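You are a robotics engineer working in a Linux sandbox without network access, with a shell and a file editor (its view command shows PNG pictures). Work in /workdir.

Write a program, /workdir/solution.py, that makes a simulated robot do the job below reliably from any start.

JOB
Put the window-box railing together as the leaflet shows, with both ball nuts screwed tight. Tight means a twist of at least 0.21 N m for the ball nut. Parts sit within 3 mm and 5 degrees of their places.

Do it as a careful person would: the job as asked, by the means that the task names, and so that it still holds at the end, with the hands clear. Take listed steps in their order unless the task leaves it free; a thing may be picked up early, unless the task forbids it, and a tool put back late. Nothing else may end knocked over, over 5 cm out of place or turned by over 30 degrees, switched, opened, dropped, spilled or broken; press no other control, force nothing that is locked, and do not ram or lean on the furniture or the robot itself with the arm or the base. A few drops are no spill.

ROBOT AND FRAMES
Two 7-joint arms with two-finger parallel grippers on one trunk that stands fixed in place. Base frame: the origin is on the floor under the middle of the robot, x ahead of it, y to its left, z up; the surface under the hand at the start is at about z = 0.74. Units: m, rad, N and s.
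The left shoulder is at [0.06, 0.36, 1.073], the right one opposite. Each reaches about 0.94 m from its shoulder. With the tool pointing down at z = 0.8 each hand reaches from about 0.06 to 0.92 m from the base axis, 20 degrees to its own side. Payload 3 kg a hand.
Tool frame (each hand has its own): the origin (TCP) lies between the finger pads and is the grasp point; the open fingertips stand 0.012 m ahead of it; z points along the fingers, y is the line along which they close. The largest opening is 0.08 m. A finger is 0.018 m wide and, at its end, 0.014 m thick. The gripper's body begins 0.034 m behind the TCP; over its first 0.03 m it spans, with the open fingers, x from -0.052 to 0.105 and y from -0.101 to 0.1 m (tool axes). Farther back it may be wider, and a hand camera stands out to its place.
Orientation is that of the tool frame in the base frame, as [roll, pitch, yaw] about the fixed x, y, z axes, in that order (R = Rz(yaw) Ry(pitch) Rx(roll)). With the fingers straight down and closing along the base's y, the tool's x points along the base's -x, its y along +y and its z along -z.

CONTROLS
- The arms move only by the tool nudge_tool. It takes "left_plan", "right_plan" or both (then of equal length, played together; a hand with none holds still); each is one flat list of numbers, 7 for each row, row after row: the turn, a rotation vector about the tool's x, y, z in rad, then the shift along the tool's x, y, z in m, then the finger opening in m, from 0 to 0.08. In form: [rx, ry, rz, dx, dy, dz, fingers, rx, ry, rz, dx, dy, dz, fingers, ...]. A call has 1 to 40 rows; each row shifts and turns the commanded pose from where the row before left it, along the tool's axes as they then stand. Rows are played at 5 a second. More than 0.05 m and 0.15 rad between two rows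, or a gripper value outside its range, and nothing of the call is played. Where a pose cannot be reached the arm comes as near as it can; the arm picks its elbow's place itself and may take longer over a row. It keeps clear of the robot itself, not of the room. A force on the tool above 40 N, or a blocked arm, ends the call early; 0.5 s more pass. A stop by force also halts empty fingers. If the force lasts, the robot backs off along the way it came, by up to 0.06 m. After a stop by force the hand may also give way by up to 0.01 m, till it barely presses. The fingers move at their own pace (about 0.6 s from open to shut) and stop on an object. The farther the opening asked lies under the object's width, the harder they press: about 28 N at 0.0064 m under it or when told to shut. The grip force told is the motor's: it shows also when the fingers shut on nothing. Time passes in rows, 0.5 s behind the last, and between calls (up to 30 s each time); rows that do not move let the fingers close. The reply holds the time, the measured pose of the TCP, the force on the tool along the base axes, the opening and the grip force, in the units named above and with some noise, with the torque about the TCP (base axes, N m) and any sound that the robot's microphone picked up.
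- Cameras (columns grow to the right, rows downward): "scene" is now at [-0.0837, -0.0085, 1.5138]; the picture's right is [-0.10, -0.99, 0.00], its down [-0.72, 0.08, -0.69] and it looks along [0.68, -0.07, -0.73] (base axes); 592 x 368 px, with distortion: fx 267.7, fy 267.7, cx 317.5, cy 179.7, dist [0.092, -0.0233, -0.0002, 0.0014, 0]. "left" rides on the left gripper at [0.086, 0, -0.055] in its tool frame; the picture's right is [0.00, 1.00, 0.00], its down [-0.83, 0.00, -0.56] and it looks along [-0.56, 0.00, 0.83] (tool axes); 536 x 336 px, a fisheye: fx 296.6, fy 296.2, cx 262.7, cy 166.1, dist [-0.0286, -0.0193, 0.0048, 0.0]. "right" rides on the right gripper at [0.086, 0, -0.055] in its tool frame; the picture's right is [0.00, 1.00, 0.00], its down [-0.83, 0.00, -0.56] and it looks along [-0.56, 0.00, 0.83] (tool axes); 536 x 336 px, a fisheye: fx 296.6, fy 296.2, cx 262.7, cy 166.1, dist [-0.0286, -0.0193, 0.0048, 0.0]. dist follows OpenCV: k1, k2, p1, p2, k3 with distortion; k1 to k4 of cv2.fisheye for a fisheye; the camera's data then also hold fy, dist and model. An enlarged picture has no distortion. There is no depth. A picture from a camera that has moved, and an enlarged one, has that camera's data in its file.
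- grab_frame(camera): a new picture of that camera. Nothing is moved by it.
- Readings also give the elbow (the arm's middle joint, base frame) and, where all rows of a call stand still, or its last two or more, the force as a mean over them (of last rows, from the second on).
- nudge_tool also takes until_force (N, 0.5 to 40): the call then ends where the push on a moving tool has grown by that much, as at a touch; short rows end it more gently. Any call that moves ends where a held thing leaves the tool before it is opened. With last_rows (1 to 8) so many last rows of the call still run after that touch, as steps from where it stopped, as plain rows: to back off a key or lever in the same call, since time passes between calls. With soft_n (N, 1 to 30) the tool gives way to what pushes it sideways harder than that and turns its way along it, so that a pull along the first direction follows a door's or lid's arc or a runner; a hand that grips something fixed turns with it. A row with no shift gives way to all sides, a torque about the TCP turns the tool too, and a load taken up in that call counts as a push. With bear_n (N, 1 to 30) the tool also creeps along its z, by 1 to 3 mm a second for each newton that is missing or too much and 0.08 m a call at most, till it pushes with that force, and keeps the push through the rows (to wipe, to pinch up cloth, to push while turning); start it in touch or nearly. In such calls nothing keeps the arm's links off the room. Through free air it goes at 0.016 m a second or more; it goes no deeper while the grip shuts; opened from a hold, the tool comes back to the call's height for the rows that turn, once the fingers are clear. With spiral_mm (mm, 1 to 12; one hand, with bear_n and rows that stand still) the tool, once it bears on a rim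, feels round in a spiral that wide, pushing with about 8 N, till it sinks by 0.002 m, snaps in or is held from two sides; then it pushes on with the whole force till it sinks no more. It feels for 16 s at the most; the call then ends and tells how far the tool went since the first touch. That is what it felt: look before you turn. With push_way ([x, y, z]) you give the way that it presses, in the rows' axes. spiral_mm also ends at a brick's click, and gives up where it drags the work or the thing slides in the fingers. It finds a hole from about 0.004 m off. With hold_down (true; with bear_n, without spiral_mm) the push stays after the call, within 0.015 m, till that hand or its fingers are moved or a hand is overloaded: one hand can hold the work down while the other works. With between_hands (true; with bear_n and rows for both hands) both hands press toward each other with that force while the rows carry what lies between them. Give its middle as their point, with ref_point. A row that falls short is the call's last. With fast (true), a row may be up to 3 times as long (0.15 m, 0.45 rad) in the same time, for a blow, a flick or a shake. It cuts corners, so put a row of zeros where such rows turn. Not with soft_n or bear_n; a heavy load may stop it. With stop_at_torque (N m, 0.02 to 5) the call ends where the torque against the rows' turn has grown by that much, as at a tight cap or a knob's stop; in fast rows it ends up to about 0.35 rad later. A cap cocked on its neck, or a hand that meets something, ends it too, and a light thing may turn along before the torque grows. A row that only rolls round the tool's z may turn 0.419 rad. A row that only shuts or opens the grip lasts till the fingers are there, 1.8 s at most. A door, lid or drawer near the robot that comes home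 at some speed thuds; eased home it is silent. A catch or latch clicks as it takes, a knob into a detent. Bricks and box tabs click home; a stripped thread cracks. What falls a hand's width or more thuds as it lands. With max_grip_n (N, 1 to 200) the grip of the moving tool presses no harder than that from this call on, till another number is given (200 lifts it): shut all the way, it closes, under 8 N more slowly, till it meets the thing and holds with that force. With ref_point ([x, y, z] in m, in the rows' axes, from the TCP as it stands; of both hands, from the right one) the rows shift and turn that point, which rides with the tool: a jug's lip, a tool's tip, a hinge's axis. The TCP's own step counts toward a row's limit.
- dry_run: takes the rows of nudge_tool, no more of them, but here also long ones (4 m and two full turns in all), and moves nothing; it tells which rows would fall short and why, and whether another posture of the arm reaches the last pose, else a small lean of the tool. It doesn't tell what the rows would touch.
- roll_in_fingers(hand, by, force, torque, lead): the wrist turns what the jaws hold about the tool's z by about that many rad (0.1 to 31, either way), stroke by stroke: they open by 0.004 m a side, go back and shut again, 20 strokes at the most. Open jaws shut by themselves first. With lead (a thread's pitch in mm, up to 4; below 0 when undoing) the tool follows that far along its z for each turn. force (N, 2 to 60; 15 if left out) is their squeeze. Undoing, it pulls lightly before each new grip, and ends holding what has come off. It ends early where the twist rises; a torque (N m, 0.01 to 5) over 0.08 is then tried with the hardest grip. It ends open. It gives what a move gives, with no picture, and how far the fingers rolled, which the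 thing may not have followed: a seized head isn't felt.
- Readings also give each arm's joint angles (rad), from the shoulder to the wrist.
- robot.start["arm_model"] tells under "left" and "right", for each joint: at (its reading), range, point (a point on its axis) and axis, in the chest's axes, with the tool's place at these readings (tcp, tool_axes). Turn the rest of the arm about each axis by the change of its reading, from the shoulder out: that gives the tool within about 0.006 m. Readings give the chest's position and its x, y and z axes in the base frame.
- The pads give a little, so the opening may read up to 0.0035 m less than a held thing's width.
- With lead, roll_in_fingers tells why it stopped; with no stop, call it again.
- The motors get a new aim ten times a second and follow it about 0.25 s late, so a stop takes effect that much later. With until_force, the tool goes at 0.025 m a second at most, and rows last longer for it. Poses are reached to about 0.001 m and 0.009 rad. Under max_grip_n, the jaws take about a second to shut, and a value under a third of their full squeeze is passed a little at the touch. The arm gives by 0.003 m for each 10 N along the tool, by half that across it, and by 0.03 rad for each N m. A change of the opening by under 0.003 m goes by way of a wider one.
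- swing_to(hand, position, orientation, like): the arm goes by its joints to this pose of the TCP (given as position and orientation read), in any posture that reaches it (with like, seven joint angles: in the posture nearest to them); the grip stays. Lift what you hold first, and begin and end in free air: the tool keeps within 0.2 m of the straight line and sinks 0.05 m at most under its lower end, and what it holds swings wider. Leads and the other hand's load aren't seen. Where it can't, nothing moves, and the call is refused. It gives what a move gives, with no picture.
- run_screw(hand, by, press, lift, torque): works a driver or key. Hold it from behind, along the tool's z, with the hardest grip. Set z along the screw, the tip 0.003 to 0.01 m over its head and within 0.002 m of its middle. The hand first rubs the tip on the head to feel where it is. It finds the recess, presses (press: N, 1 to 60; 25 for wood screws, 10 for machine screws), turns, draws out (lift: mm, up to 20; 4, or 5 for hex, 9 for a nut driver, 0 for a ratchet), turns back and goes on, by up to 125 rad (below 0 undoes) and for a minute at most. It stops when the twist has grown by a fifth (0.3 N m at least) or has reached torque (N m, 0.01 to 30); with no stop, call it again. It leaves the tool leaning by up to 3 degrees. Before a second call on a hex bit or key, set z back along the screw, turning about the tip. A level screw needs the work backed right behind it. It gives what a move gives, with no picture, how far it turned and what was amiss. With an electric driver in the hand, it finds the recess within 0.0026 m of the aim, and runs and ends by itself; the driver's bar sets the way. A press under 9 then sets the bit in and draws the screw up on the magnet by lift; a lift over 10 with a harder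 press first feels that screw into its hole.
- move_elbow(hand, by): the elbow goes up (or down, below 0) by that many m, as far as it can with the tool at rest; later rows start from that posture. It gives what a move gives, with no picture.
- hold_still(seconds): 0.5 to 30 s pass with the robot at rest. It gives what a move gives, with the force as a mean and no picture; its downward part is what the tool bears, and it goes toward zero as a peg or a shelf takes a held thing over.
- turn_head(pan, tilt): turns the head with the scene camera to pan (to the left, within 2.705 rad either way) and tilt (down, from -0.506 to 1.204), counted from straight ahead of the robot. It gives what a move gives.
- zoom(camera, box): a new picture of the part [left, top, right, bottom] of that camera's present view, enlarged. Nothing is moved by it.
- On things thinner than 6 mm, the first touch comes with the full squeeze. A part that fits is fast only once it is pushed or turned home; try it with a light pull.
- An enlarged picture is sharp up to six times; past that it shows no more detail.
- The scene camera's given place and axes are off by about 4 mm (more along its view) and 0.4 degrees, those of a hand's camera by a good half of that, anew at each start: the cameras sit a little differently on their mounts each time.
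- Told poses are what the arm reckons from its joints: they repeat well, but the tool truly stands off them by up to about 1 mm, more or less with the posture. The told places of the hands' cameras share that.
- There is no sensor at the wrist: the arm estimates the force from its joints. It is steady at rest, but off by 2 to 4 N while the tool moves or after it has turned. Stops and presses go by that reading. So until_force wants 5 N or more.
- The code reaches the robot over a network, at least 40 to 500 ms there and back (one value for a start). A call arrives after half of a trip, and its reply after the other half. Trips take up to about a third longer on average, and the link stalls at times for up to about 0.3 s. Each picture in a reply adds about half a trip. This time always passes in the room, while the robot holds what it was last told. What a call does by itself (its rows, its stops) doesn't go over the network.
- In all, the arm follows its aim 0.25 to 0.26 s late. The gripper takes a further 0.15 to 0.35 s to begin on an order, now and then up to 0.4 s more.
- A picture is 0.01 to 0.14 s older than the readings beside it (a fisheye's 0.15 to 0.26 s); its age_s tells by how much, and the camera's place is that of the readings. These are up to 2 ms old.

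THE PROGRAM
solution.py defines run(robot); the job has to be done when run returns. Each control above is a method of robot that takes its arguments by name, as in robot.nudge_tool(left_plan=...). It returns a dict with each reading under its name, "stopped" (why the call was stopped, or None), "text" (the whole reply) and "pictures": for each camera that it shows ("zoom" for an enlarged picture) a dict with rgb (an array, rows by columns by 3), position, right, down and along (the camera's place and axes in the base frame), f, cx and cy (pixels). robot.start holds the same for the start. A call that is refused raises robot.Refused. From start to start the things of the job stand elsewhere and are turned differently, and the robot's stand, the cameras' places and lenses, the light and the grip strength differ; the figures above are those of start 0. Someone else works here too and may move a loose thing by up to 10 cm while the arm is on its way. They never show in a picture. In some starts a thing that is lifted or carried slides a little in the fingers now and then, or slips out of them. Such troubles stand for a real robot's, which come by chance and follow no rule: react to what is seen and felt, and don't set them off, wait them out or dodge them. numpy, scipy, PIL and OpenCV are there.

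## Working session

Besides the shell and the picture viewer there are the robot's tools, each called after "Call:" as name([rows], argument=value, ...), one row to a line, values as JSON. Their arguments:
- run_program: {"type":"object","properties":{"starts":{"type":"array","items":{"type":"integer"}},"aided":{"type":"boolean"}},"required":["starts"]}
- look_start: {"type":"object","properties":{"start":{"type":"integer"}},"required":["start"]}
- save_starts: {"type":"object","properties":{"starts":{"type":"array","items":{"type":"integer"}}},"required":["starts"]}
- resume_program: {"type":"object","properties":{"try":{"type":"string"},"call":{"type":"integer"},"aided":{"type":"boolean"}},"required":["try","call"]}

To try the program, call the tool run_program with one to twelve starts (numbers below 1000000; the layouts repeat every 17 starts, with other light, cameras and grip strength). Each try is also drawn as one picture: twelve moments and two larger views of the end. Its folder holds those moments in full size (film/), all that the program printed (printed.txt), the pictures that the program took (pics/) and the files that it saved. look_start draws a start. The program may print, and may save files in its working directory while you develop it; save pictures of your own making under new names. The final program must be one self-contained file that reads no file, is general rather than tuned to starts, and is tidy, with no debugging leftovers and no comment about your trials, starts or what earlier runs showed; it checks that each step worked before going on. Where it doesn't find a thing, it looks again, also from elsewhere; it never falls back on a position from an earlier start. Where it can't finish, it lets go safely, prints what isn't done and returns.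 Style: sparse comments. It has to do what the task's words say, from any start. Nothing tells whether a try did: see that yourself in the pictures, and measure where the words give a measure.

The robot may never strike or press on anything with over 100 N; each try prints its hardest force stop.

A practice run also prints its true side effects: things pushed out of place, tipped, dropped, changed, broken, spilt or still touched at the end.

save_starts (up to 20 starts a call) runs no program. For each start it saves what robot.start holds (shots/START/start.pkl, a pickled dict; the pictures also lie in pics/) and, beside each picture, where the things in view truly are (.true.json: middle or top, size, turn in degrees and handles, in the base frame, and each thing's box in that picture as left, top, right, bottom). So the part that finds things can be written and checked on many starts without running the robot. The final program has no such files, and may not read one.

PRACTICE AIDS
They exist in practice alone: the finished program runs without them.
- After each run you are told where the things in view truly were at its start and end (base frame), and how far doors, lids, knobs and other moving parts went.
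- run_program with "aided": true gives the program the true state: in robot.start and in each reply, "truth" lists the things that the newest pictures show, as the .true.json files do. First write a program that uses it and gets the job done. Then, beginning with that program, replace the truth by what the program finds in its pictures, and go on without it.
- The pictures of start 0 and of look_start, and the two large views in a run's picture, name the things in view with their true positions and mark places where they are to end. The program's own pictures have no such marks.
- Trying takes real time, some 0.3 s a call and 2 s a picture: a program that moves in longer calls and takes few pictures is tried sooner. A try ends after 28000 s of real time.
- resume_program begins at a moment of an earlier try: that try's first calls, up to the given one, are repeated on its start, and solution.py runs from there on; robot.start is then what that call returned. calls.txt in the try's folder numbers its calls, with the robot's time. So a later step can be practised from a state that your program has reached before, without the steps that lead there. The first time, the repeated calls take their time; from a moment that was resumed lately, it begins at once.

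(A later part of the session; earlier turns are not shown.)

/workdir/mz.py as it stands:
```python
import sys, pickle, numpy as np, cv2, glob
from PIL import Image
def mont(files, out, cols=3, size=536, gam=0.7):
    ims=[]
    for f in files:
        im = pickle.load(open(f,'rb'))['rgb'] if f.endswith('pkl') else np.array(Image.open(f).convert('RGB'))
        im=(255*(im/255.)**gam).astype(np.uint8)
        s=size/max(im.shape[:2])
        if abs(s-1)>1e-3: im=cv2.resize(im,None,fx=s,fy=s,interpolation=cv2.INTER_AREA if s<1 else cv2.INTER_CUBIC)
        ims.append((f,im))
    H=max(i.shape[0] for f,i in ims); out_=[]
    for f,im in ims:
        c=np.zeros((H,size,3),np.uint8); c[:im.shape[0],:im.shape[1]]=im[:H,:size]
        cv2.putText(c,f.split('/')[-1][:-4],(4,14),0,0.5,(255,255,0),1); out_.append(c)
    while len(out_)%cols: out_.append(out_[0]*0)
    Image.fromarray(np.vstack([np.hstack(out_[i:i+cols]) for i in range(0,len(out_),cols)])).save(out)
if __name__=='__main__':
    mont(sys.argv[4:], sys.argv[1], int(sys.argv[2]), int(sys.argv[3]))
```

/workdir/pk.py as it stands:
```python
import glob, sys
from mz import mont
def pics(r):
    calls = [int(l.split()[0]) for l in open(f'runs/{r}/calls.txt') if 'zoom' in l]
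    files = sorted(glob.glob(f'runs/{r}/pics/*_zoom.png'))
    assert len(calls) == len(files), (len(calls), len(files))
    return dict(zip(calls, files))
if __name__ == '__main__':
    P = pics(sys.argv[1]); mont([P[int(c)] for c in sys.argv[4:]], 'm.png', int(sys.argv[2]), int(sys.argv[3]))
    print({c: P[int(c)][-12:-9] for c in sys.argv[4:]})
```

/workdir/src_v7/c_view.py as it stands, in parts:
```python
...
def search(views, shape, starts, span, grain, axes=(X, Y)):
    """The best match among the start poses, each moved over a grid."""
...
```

```bash
cd /workdir && cat dbg.py && ls runs/033_start54 | head -20 && sed -n 365,425p runs/033_start54/calls.txt | cut -c1-260
```

```text
# ======== development only
import pickle as _pk, time as _tm, base64 as _b64, traceback as _tb, zlib as _zl
np.set_printoptions(suppress=True, linewidth=200)
_log = open('log.txt', 'w'); _S = dict(n=0, calls=0, t=0, views=[], truth=None)
def LOG(*a): print(*a, file=_log, flush=True)
def _p(T): return np.round(np.r_[T[:3, 3] * 1000, rotvec(T) * 1000], 1).tolist()
class _Robot:
    def __init__(s, r): s._r = r; s.start = r.start; s.Refused = r.Refused
    def __getattr__(s, name):
        f = getattr(s._r, name)
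        def g(**k):
            _S['calls'] += 1
            try: rep = f(**k)
            except s.Refused as e: LOG(f"  #{_S['calls']} {name} REFUSED {e}"); raise
            if rep.get('truth'): _S['truth'] = rep['truth']
            if name in ('zoom', 'hold_still', 'turn_head'): return rep
            h = k.get('hand') or ('left' if 'left_plan' in k else 'right'); _S['t'] = rep['time_s']
            skip = ('time_s', 'left_', 'right_', 'chest', 'head pan', 'left joints', 'right joints')
            extra = [l for l in rep['text'].split('\n') if not l.startswith(skip)]
            rows = len(k.get(h + '_plan', [])) // 7; opts = {a: b for a, b in k.items() if not a.endswith('_plan') and a not in ('hand', 'position', 'orientation', 'like')}
            LOG(f"  #{_S['calls']} {rep['time_s']} {name[:5]} {h[0]} {rows or ''} {opts or ''} p{rep[h + '_position']} w{rep[h + '_width']} F{rep[h + '_wrist_force']} M{rep[h + '_wrist_torque']} q{np.round(rep[h + '_joint angles'], 1)[2:].tolist()}", extra or '')
            if rep['stopped']: LOG('     STOPPED', rep['stopped'])
            return rep
        return g
def _flush():
    for v in _S['views']:
        if v.dirty:
            im = (255 * (v.rgb / 255.) ** 0.7).astype(np.uint8)
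            for uv in v.drawn:
                for u in uv: cv2.circle(im, tuple((u * 16).astype(int).tolist()), 10, (255, 0, 0), -1, cv2.LINE_AA, 4)
            cv2.imwrite(v.name + '.jpg', im[..., ::-1]); v.dirty = False
    _S['views'] = _S['views'][-3:]
_look = Arm.look
def _dbg_look(self, points, margin=0.01):
    _flush(); v = _look(self, points, margin); _S['n'] += 1
    if _S['truth']:
        c = np.mean(np.atleast_2d(points), axis=0); tt = _S['truth']; tt = tt['things'] if isinstance(tt, dict) else tt
        if 'survey' not in __import__('sys')._getframe(1).f_code.co_name: LOG('     truth', [(t['name'], t['centre'], t['yaw'], t['tilt']) for t in tt if norm((np.array(t['centre']) - c)[:2]) < 0.03 and (t['name'] != 'picket' or len(tt) < 4 or 1)])
    import sys; v.name = f"v{_S['n']:03d}_{sys._getframe(1).f_code.co_name}"; v.drawn = []; v.dirty = True; _S['views'].append(v)
    _pk.dump(dict(png=cv2.imencode('.png', v.rgb)[1], f=v.f, cx=v.centre[0] + 0.5, cy=v.centre[1] + 0.5, position=v.told[:3, 3], right=v.told[:3, 0], down=v.told[:3, 1], along=v.told[:3, 2],
                  tool=v.tool, pose=self.pose, mount=self.mount, width=self.width, hand=self.name, q=self.joints, grip=self.grip, held=self.held and self.held.kind,
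                  things=[(t.kind, t.pose) for t in _S['job'].things()], truth=_S['truth']), open(v.name + '.pkl', 'wb'))
    return v
Arm.look = _dbg_look
_refine = refine
def refine(views, shape, T, spread, reach=0.002, axes=np.eye(4)):
    U, s = _refine(views, shape, T, spread, reach, axes)
    import sys; who = sys._getframe(1).f_code.co_name; who = who if who[0] != '<' else sys._getframe(2).f_code.co_name
    if len(views) <= 2 and all(hasattr(v, 'name') and 'survey' not in v.name for v in views):
        kind = [k for k in SHAPES if SHAPES[k] is shape][0]
        for v in views: v.drawn.append(v.lines(shape, U, 5 / v.scale(apply(U, shape.corners)))[1]); v.dirty = True
        LOG(f'     fit {views[0].name} {who} {kind} d{_p(inv(axes) @ inv(T) @ U @ axes)} s {s:.2f}' + (f' like {likeness(views, Thing(kind, U)):.2f}' if kind in KIT else '') + f' cl {clarity(views[0], Thing(kind, U)):.2f}')
    return U, s
def _th(t): return f'{t.kind} {np.round(t.middle, 4)} yaw {np.degrees(yaw_of(t.pose)):.0f} tilt {np.degrees(t.tilt):.0f}'
def _trace(name):
    f = getattr(Job, name)
    def g(self, *a, **k):
        if name == 'advance': _state(self)
        def mv(x):
            T = x.source @ x.grasp; U = None if x.goal is None else x.goal @ x.grasp
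            return f'{_th(x.part)} {x.arm.name} cost {x.cost:.2f} open {x.opening:.3f} hand yaw {np.degrees(yaw_of(T)):.0f} z {T[:3, 2].round(2)}' + ('' if U is None else f' > yaw {np.degrees(yaw_of(U)):.0f} z {U[:3, 2].round(2)} at {np.round(x.goal[:3, 3], 3)}')
        d = [mv(x) if isinstance(x, Move) else _th(x) if isinstance(x, Thing) else x for x in a if isinstance(x, (Move, str, float, Thing))] if name not in ('insert', 'hang', 'set_down', 'put_back') else ''
        (name == 'is_gone' or LOG(name, *d)); t = _tm.process_time(); before = list(self.loose)
        if name == 'slide': _N.append(f'slide{a[1].round(2)};')
        if name in ('carry', 'hang') and a[0].part.fallen: _N.append(f"{name}:{a[0].part.kind}(fallen);")
        try: r = f(self, *a, **k)
        except Trouble as e:
            if name in ('advance', 'survey'):
                LOG('TROUBLE', e); _N.append(f"#{_S['calls']}:{e};"); _T.append(str(e))
                if len(_T) >= 4 and len(set(_T[-4:])) == 1 and 'slipped' not in _T[-1]: raise SystemError('repeats')
            raise
        if name == 'inspect': LOG('   ->', round(r[0], 2), _th(r[1]), r[1].pose[:3, 2].round(2))
        if name == 'is_gone' and r: LOG('   -> GONE'); _N.append(f'gone:{a[1].kind};')
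        if name == 'seated': LOG('   ->', r and _th(r))
        if name == 'find_base_again': LOG('  ', _th(self.base))
        if name == 'survey': LOG('  mounts', [_p(a.mount) for a in self.arms])
        if name in ('survey', 'look_round'):
            LOG('  missing', self.missing())
            for th in self.things() if name == 'survey' else [t for t in self.loose if t not in before]: LOG('  ', _th(th))
        return r
    setattr(Job, name, g)
_N = []; _T = []
for _n in ('survey', 'look_round', 'take', 'insert', 'seated', 'set_down', 'advance', 'carry', 'put_back', 'hang', 'inspect', 'screw', 'lower', 'recover', 'find_base_again', 'is_gone', 'slide', 'find_rail'): _trace(_n)
_let_go = Job.let_go
def _dbg_let_go(self, arm):
    T, kind = arm.pose, arm.held.kind; _let_go(self, arm); d = norm((arm.pose - T)[:3, 3])
    if d < 0.048: LOG('SHORT BACK', round(d, 3)); _N.append(f"#{_S['calls']}:back {d:.3f} {kind};")
Job.let_go = _dbg_let_go
def _state(job):
    arms = [{k: v for k, v in a.__dict__.items() if k not in ('robot', 'held')} for a in job.arms]
    for a in arms: a['lens'] = {k: (np.zeros(v.shape, np.uint8) if k == 'rgb' else v) for k, v in a['lens'].items()}
    th = lambda t: t and (t.kind, t.pose)
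    rest = {k: v for k, v in job.__dict__.items() if k not in ('robot', 'arms', 'base', 'rack', 'leaflet', 'loose', 'fitted', 'bare', 'survey', 'shore')}
    st = dict(arms=arms, base=th(job.base), rack=th(job.rack), leaflet=th(job.leaflet), loose=[th(t) for t in job.loose], fitted={k: th(t) for k, t in job.fitted.items()}, bare=job.bare > 0.5, calls=_S['calls'], n=_S['n'], rest=rest)
    open(f"s{_S['calls']:04d}.state", 'wb').write(_zl.compress(_pk.dumps(st))); LOG(f"STATE {_S['calls']} rss {__import__('resource').getrusage(0).ru_maxrss >> 10}")
def _restore(robot, blob):
    st = _pk.loads(_zl.decompress(blob)); job = Job.__new__(Job); job.robot = robot; job.arms = []; job.grasps, job.doubts, job.table, job.home = [], [], np.ones(CELLS, bool), None; job.__dict__.update(st['rest'])
    for d in st['arms']:
        a = Arm.__new__(Arm); a.__dict__.update(d); a.robot = robot; a.held = a.origin = None; job.arms.append(a)
    th = lambda t: t and Thing(*t)
    job.base, job.rack, job.leaflet = th(st['base']), th(st['rack']), th(st['leaflet']); job.loose = [th(t) for t in st['loose']]
    job.fitted = {k: th(t) for k, t in st['fitted'].items()}; job.bare = st['bare'] * 1.0; _S['calls'], _S['n'] = st['calls'], st['n']
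    job.survey = lambda: None; job.shore = cv2.distanceTransform(job.table.astype(np.uint8), cv2.DIST_L2, 3) * CELL
    return job
_init = Job.__init__
def _dbg_init(self, robot):
    if RESUME: self.__dict__.update(_restore(robot, _b64.b64decode(RESUME)).__dict__)
    else: _init(self, robot)
    _S['job'] = self
Job.__init__ = _dbg_init
_run = run
RESUME = None
def run(robot):
    t = _tm.time()
    try: _run(_Robot(robot))
    except Exception: LOG(_tb.format_exc()); print(_tb.format_exc()[-160:])
    _flush(); print(*_N, f"calls {_S['calls']} pictures {_S['n']} sim {_S['t']} real {_tm.time() - t:.0f} cpu {_tm.process_time():.0f} rss {__import__('resource').getrusage(0).ru_maxrss >> 10}")
calls.txt
film
film.png
pics
printed.txt
solution.py
365 745.8 s nudge_tool
366 747.3 s nudge_tool
367 748.4 s nudge_tool
368 750.1 s nudge_tool
369 752.2 s swing_to
370 753.4 s hold_still
371 753.5 s zoom
372 755.8 s nudge_tool
373 758.5 s nudge_tool
374 760.0 s nudge_tool
375 761.0 s nudge_tool
376 765.5 s nudge_tool
377 766.7 s hold_still
378 766.9 s zoom
379 768.4 s nudge_tool
380 769.2 s nudge_tool
381 771.1 s nudge_tool
382 772.8 s nudge_tool
383 774.3 s nudge_tool
384 775.3 s nudge_tool
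385 776.5 s hold_still
386 776.6 s zoom
387 778.2 s nudge_tool
388 780.0 s nudge_tool
389 781.6 s nudge_tool
390 783.1 s nudge_tool
391 784.3 s nudge_tool
392 785.5 s hold_still
393 785.6 s zoom
394 787.1 s nudge_tool
395 788.9 s nudge_tool
396 790.6 s nudge_tool
397 792.1 s nudge_tool
398 793.2 s nudge_tool
399 794.3 s hold_still
400 794.5 s zoom
401 796.0 s nudge_tool
402 796.9 s nudge_tool
403 797.7 s nudge_tool
404 799.5 s nudge_tool
405 801.1 s nudge_tool
406 802.6 s nudge_tool
407 806.9 s nudge_tool
408 807.7 s nudge_tool
409 810.6 s nudge_tool
410 812.1 s nudge_tool
411 813.3 s nudge_tool
412 815.1 s nudge_tool
413 817.7 s swing_to
414 818.9 s hold_still
415 819.1 s zoom
416 820.9 s swing_to
417 822.0 s hold_still
418 822.2 s zoom
419 826.2 s swing_to
420 829.6 s swing_to
421 830.7 s hold_still
422 830.9 s zoom
423 833.2 s nudge_tool
424 835.9 s nudge_tool
425 837.8 s nudge_tool
```

```bash
cd /workdir && python3 pk.py 033_start54 3 520 371 378 386 400 422 429
```

```text
{'371': '416', '378': '424', '386': '432', '400': '446', '422': '469', '429': '476'}
```

View /workdir/m.png

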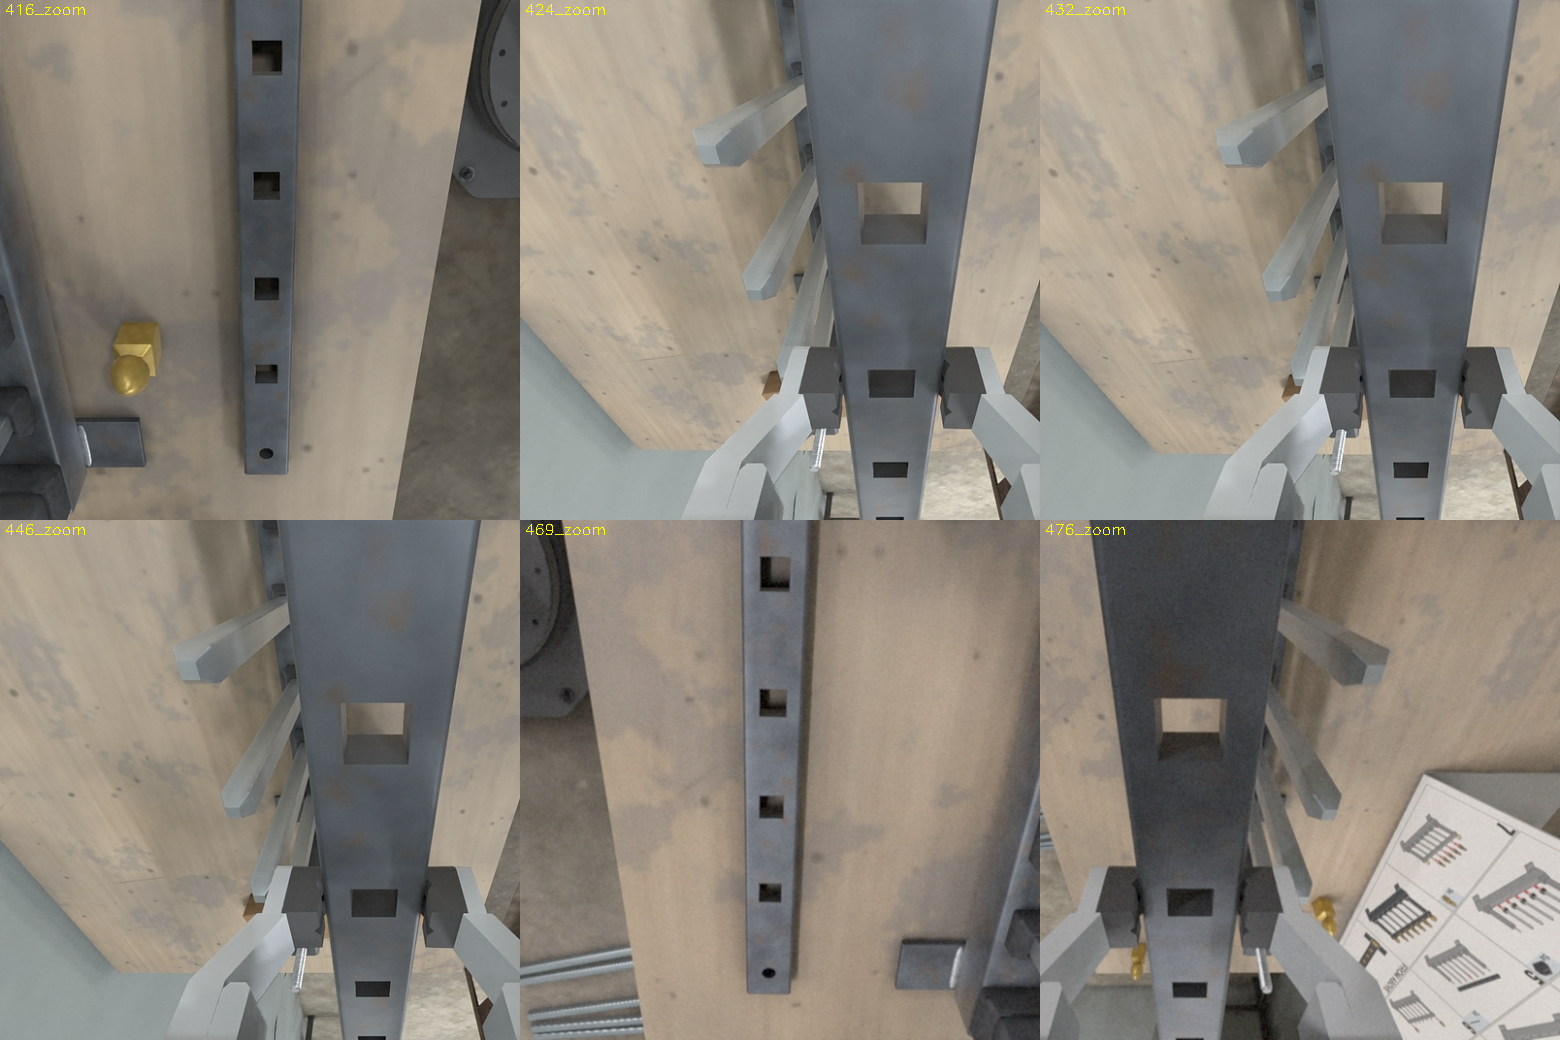

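```bash
cd /workdir && python3 pk.py 033_start57 3 520 339 346 353 369 391 398; grep start61 /tmp/cl.txt
```

```text
{'339': '387', '346': '394', '353': '401', '369': '418', '391': '441', '398': '448'}
033_start61 SSH.Z5 Z6 SS.Z68 n2n3n2n1n10n2.Z76 n1n1n1n3n2n6n5n1n1.Z87 n5S.Z91 n2n3n2n1n10n1n3n1n1n3SS.Z105 n2n3n2n1n7.Z112 n1n1n1n3n2n2n1.Z121 n1n1n3n2n1n6n4n2n1.Z132 n6S.Z136 n2n3n1n1n2n1n3n1n1n10SS.Z150 n2n3n1n2n1n4n1n3n1n1n22Sn1.Z165 n2n3n2n1n16n2n1n3n1n1n15Sn2.Z180 n2n3n2n1n6n1n1n1n1n6SS.Z194 n2n3n1n1n1n5.Z202 n1n1n2n2n1n1.Z210 n1n2n2n1n1.Z217 n1n1n1n2n2n1n1.Z226 n1n1n1n1n2n2n1n5n1n1n1n1n3n2n1S.Z244 S.Z247 S.Z250 n1n3n1n1n1n6.Z258 n1n1n3n2n1.Z265 S.Z268 n2n3n2n1n5.Z275 n1n1n3n2n1.Z282 S.Z285 n2n3n2n1n6.Z292 n1n1n1n1n1n3n2n1.Z302 S.Z305 n1n3n2n1n4.Z312 n1n3n2n1.Z318 S.Z321 n1n3n2n1n5.Z328 n1n3n2n1.Z334 S.Z337 n2n3n1n1n6.Z344 n1n1n1n3n2n6n5n1n1.Z355 S.Z358 n2n3n2n1n9.Z365 n1n1n3n1n6n5n1n1.Z375 n4SS.Z380 n2n3n2n1n9.Z387 n1n3n1n6n4n2n1.Z396 S.Z399 n2n3n1n1n1n10.Z407 n1n3n1n6n5n2n1.Z416 n3Sn1.Z421 n2n3n1n1n13n2.Z429 n1n3n1n6n4n2n1.Z438 S.Z441 n2n3n2n1n6.Z448 n1n2n2n1n1.Z455 n1n1n1n3n1n1.Z463 S.Z466 n2n3n1n1n6.Z473 n1n1RRRn2n2n1n1n1S.Z486 S.Z489 Z490 S.Z493 n3n2n2n1n6n1n3n1n1n2SS.Z507 n3n3n2n1n9.Z514 n1n1n1n1n1n1RRRn2n1n1n1n1n1n1n1S.Z534 S.Z537 Z538 SS.Z542 n2n3n2n1n9.Z549 n1n2n2n1.Z555 n2Sn1.Z560 n2n3n1n1n1n13n3.Z569 n1n1n1n2n2n1.Z577 n4Sn1.Z582 n3n3n2n1n4n2S.Z591 Z592 S.Z595 n3n3n1n2n1n8.Z603 n1n1n1n2n2n1.Z611 n2Sn1.Z616 n2n3n2n1n8.Z623 n1n2n2n1.Z629 n2Sn1.Z634 n2n3n2n1n7n1n3n1n1S.Z646 Z647 S.Z650 n2n3n1n1n1n11n1.Z659 n1n2n2n1.Z665 n1S
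```

View /workdir/m.png

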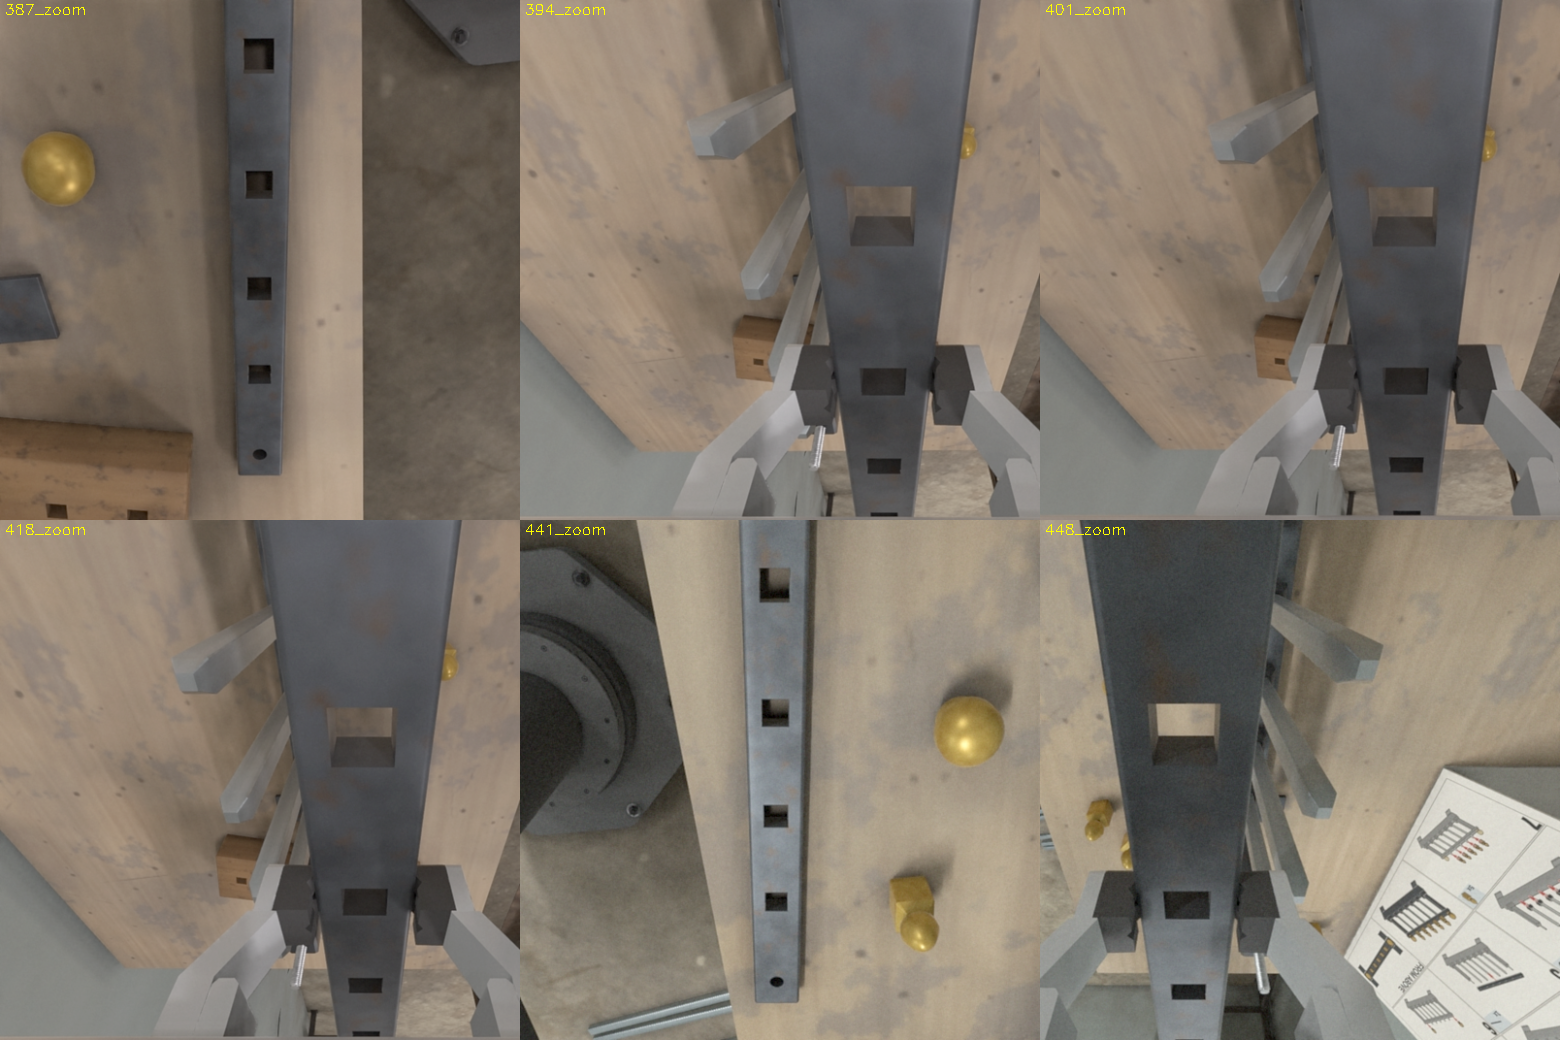

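```bash
cd /workdir && ls runs | tr '\n' ' ' | cut -c1-2500; echo; cat > t50.py <<'EOF'
import glob, re
for f in sorted(glob.glob('runs/*/log.txt')):
    L = open(f).read().split('\n'); on = False; out = []
    for i, l in enumerate(L):
        if l.startswith('advance'): on = l.startswith('advance rail')
        if on and 'fit' in l and ('sight base' in l or 'measure rail' in l):
            m = re.search(r'fit (\S+) (\w+) (\w+) d(\[.*?\]) s (\S+)', l)
            if m.group(2) == 'sight': out.append(f'{m.group(1)[:4]} {m.group(4)} s{m.group(5)}')
        if on and 'STOPPED' in l: out.append('X')
        if on and l.startswith('take'): out.append(' '.join(l.split()[-25:]).split('deg')[0][-0:][:0] + ('R' if ' right ' in l else 'L') + re.search(r'> yaw (\S+)', l).group(1) if '> yaw' in l else '')
    if out and int(f[5:8]) >= 20: print(f[5:-8], *out)
EOF
python3 t50.py | cut -c1-260
```

```text
002_start1 003_start0 004_start0 005_start0 006_start0 006_start13 007_start0 007_start1 007_start7 008_start0 009_start4 010_start4 011_start4 012_start4 013_start4 014_start4 015_start4 016_start4 017_start2 017_start3 018_start3 019_start0 019_start1 019_start10 019_start11 019_start12 019_start13 019_start14 019_start5 019_start6 019_start7 019_start8 019_start9 020_start0 020_start12 020_start15 020_start16 020_start4 020_start5 020_start8 020_start9 021_start16 022_start0 022_start12 022_start14 022_start15 022_start16 022_start4 022_start5 022_start9 023_start16 024_start16 025_start4 026_start4 027_start18 027_start19 027_start20 027_start22 027_start23 027_start24 027_start25 027_start27 027_start28 027_start30 027_start31 027_start32 028_start34 028_start35 028_start36 028_start37 028_start39 028_start41 028_start44 028_start47 028_start48 028_start49 029_start44 030_start44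 031_start38 031_start40 031_start42 031_start43 031_start45 031_start46 031_start50 031_start51 031_start52 031_start53 032_start38 033_start54 033_start55 033_start56 033_start57 033_start58 033_start59 033_start60 033_start61 033_start62 033_start63 034_start55 035_start55 036_start55 037_start55 038_start55 039_start55 

022_start0 R-90 v065 [-0.7, 0.1, -0.0, -0.0, 0.0, 0.4] s0.84
022_start16 R-90 v065 [-0.6, -0.3, -0.0, 0.0, 0.0, -1.7] s0.82
022_start5 L90 v065 [-0.2, 0.2, -0.0, 0.0, 0.0, -0.3] s0.94 X X v066 [-0.1, 0.5, -0.0, 0.0, 0.0, -0.1] s0.95 X X v067 [-0.0, 0.2, -0.0, 0.0, 0.0, -0.9] s0.93 X X v068 [-0.0, 0.2, -0.0, 0.0, 0.0, -0.3] s0.90 X X R-90 v072 [-0.9, -0.6, -0.0, -0.0, -0.0, -0.0] s0
022_start9 L90 X L90 v118 [-0.1, -0.3, 0.0, -0.0, 0.0, 0.2] s0.80
027_start18 R-180 X R-90 L90 v071 [0.2, 0.1, -0.0, -0.0, 0.0, 1.7] s0.81
027_start20 L90 L90 v073 [0.0, -0.2, -0.0, -0.0, 0.0, 3.0] s0.85
027_start23 R-90 v078 [-0.2, 0.9, -0.0, -0.0, 0.0, 2.3] s0.80
027_start25 R-90 v080 [-0.9, 0.1, -0.0, 0.0, 0.0, 0.3] s0.85
027_start28 L90 L90 v096 [0.4, -0.0, 0.0, -0.0, 0.0, 2.4] s0.94 X
028_start34 R-90 v061 [-0.9, -0.9, -0.0, -0.0, 0.0, 0.5] s0.84 X X v062 [-0.5, -0.4, -0.0, -0.0, 0.0, 0.4] s0.86 X
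028_start35 R-90 v070 [0.7, -0.1, -0.0, -0.0, 0.0, 0.9] s0.91
028_start36 R-92 v071 [0.4, -0.8, -0.0, -0.0, -0.0, -0.0] s0.57
028_start37 R-90 R-90 v064 [-0.2, -0.5, -0.0, -0.0, 0.0, 0.3] s0.92
028_start39 R-90 v060 [-1.8, 1.5, -0.0, 0.0, 0.0, 0.4] s0.83
028_start41 R-90 v063 [-1.0, -1.1, -0.0, 0.0, 0.0, -2.5] s0.78 X
028_start44 R-90 v066 [-0.2, -1.7, -0.0, -0.0, 0.0, -1.0] s0.85
028_start47 L90 v060 [0.3, -0.5, 0.0, -0.0, 0.0, 2.9] s0.83
028_start48 L90 v066 [-0.4, -0.7, -0.0, -0.0, 0.0, 0.9] s0.80 X X v067 [-0.3, -0.8, 0.0, -0.0, 0.0, 0.6] s0.79 X
028_start49 R-90 v070 [-0.4, 2.7, 0.0, 0.0, -0.0, 1.2] s0.93 X X v071 [-0.8, 2.1, 0.0, -0.0, -0.0, 2.4] s0.85
031_start38 R180 X R-90 v097 [-0.2, 0.2, 0.0, -0.0, 0.0, 1.6] s0.94 X
031_start40 R-90 v063 [-0.5, -0.0, -0.0, 0.0, 0.0, -2.3] s0.94
031_start42 R-90 v061 [-0.0, 2.1, 0.0, 0.0, -0.0, -0.9] s0.87 X X v062 [-0.0, 1.9, 0.0, 0.0, -0.0, 0.4] s0.83 X X v063 [0.2, 2.2, 0.0, 0.0, -0.0, -0.0] s0.86 X X v064 [0.6, 1.8, 0.0, 0.0, -0.0, -0.1] s0.60
031_start43 L180 X L180 X L90 v063 [-1.5, 0.2, -0.0, -0.0, 0.0, 0.8] s0.84
031_start45 R-90 v062 [-0.5, -1.4, -0.0, -0.0, -0.0, -0.3] s0.82
031_start46 L90 v060 [-0.3, -0.3, 0.0, -0.0, 0.0, 1.8] s0.82 X X v061 [0.1, -0.5, 0.0, -0.0, 0.0, 1.6] s0.83 X
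031_start50 R-90 v066 [0.5, -1.2, -0.0, -0.0, 0.0, -0.6] s0.89
031_start51 R-90 v063 [-0.7, 0.5, -0.0, -0.0, 0.0, 1.6] s0.81 X
031_start52 R-180 X L-180 X L90 v063 [0.1, 0.6, 0.0, 0.0, 0.0, 0.2] s0.82
031_start53 L90 v081 [0.7, -0.5, 0.0, -0.0, 0.0, 0.2] s0.84
```

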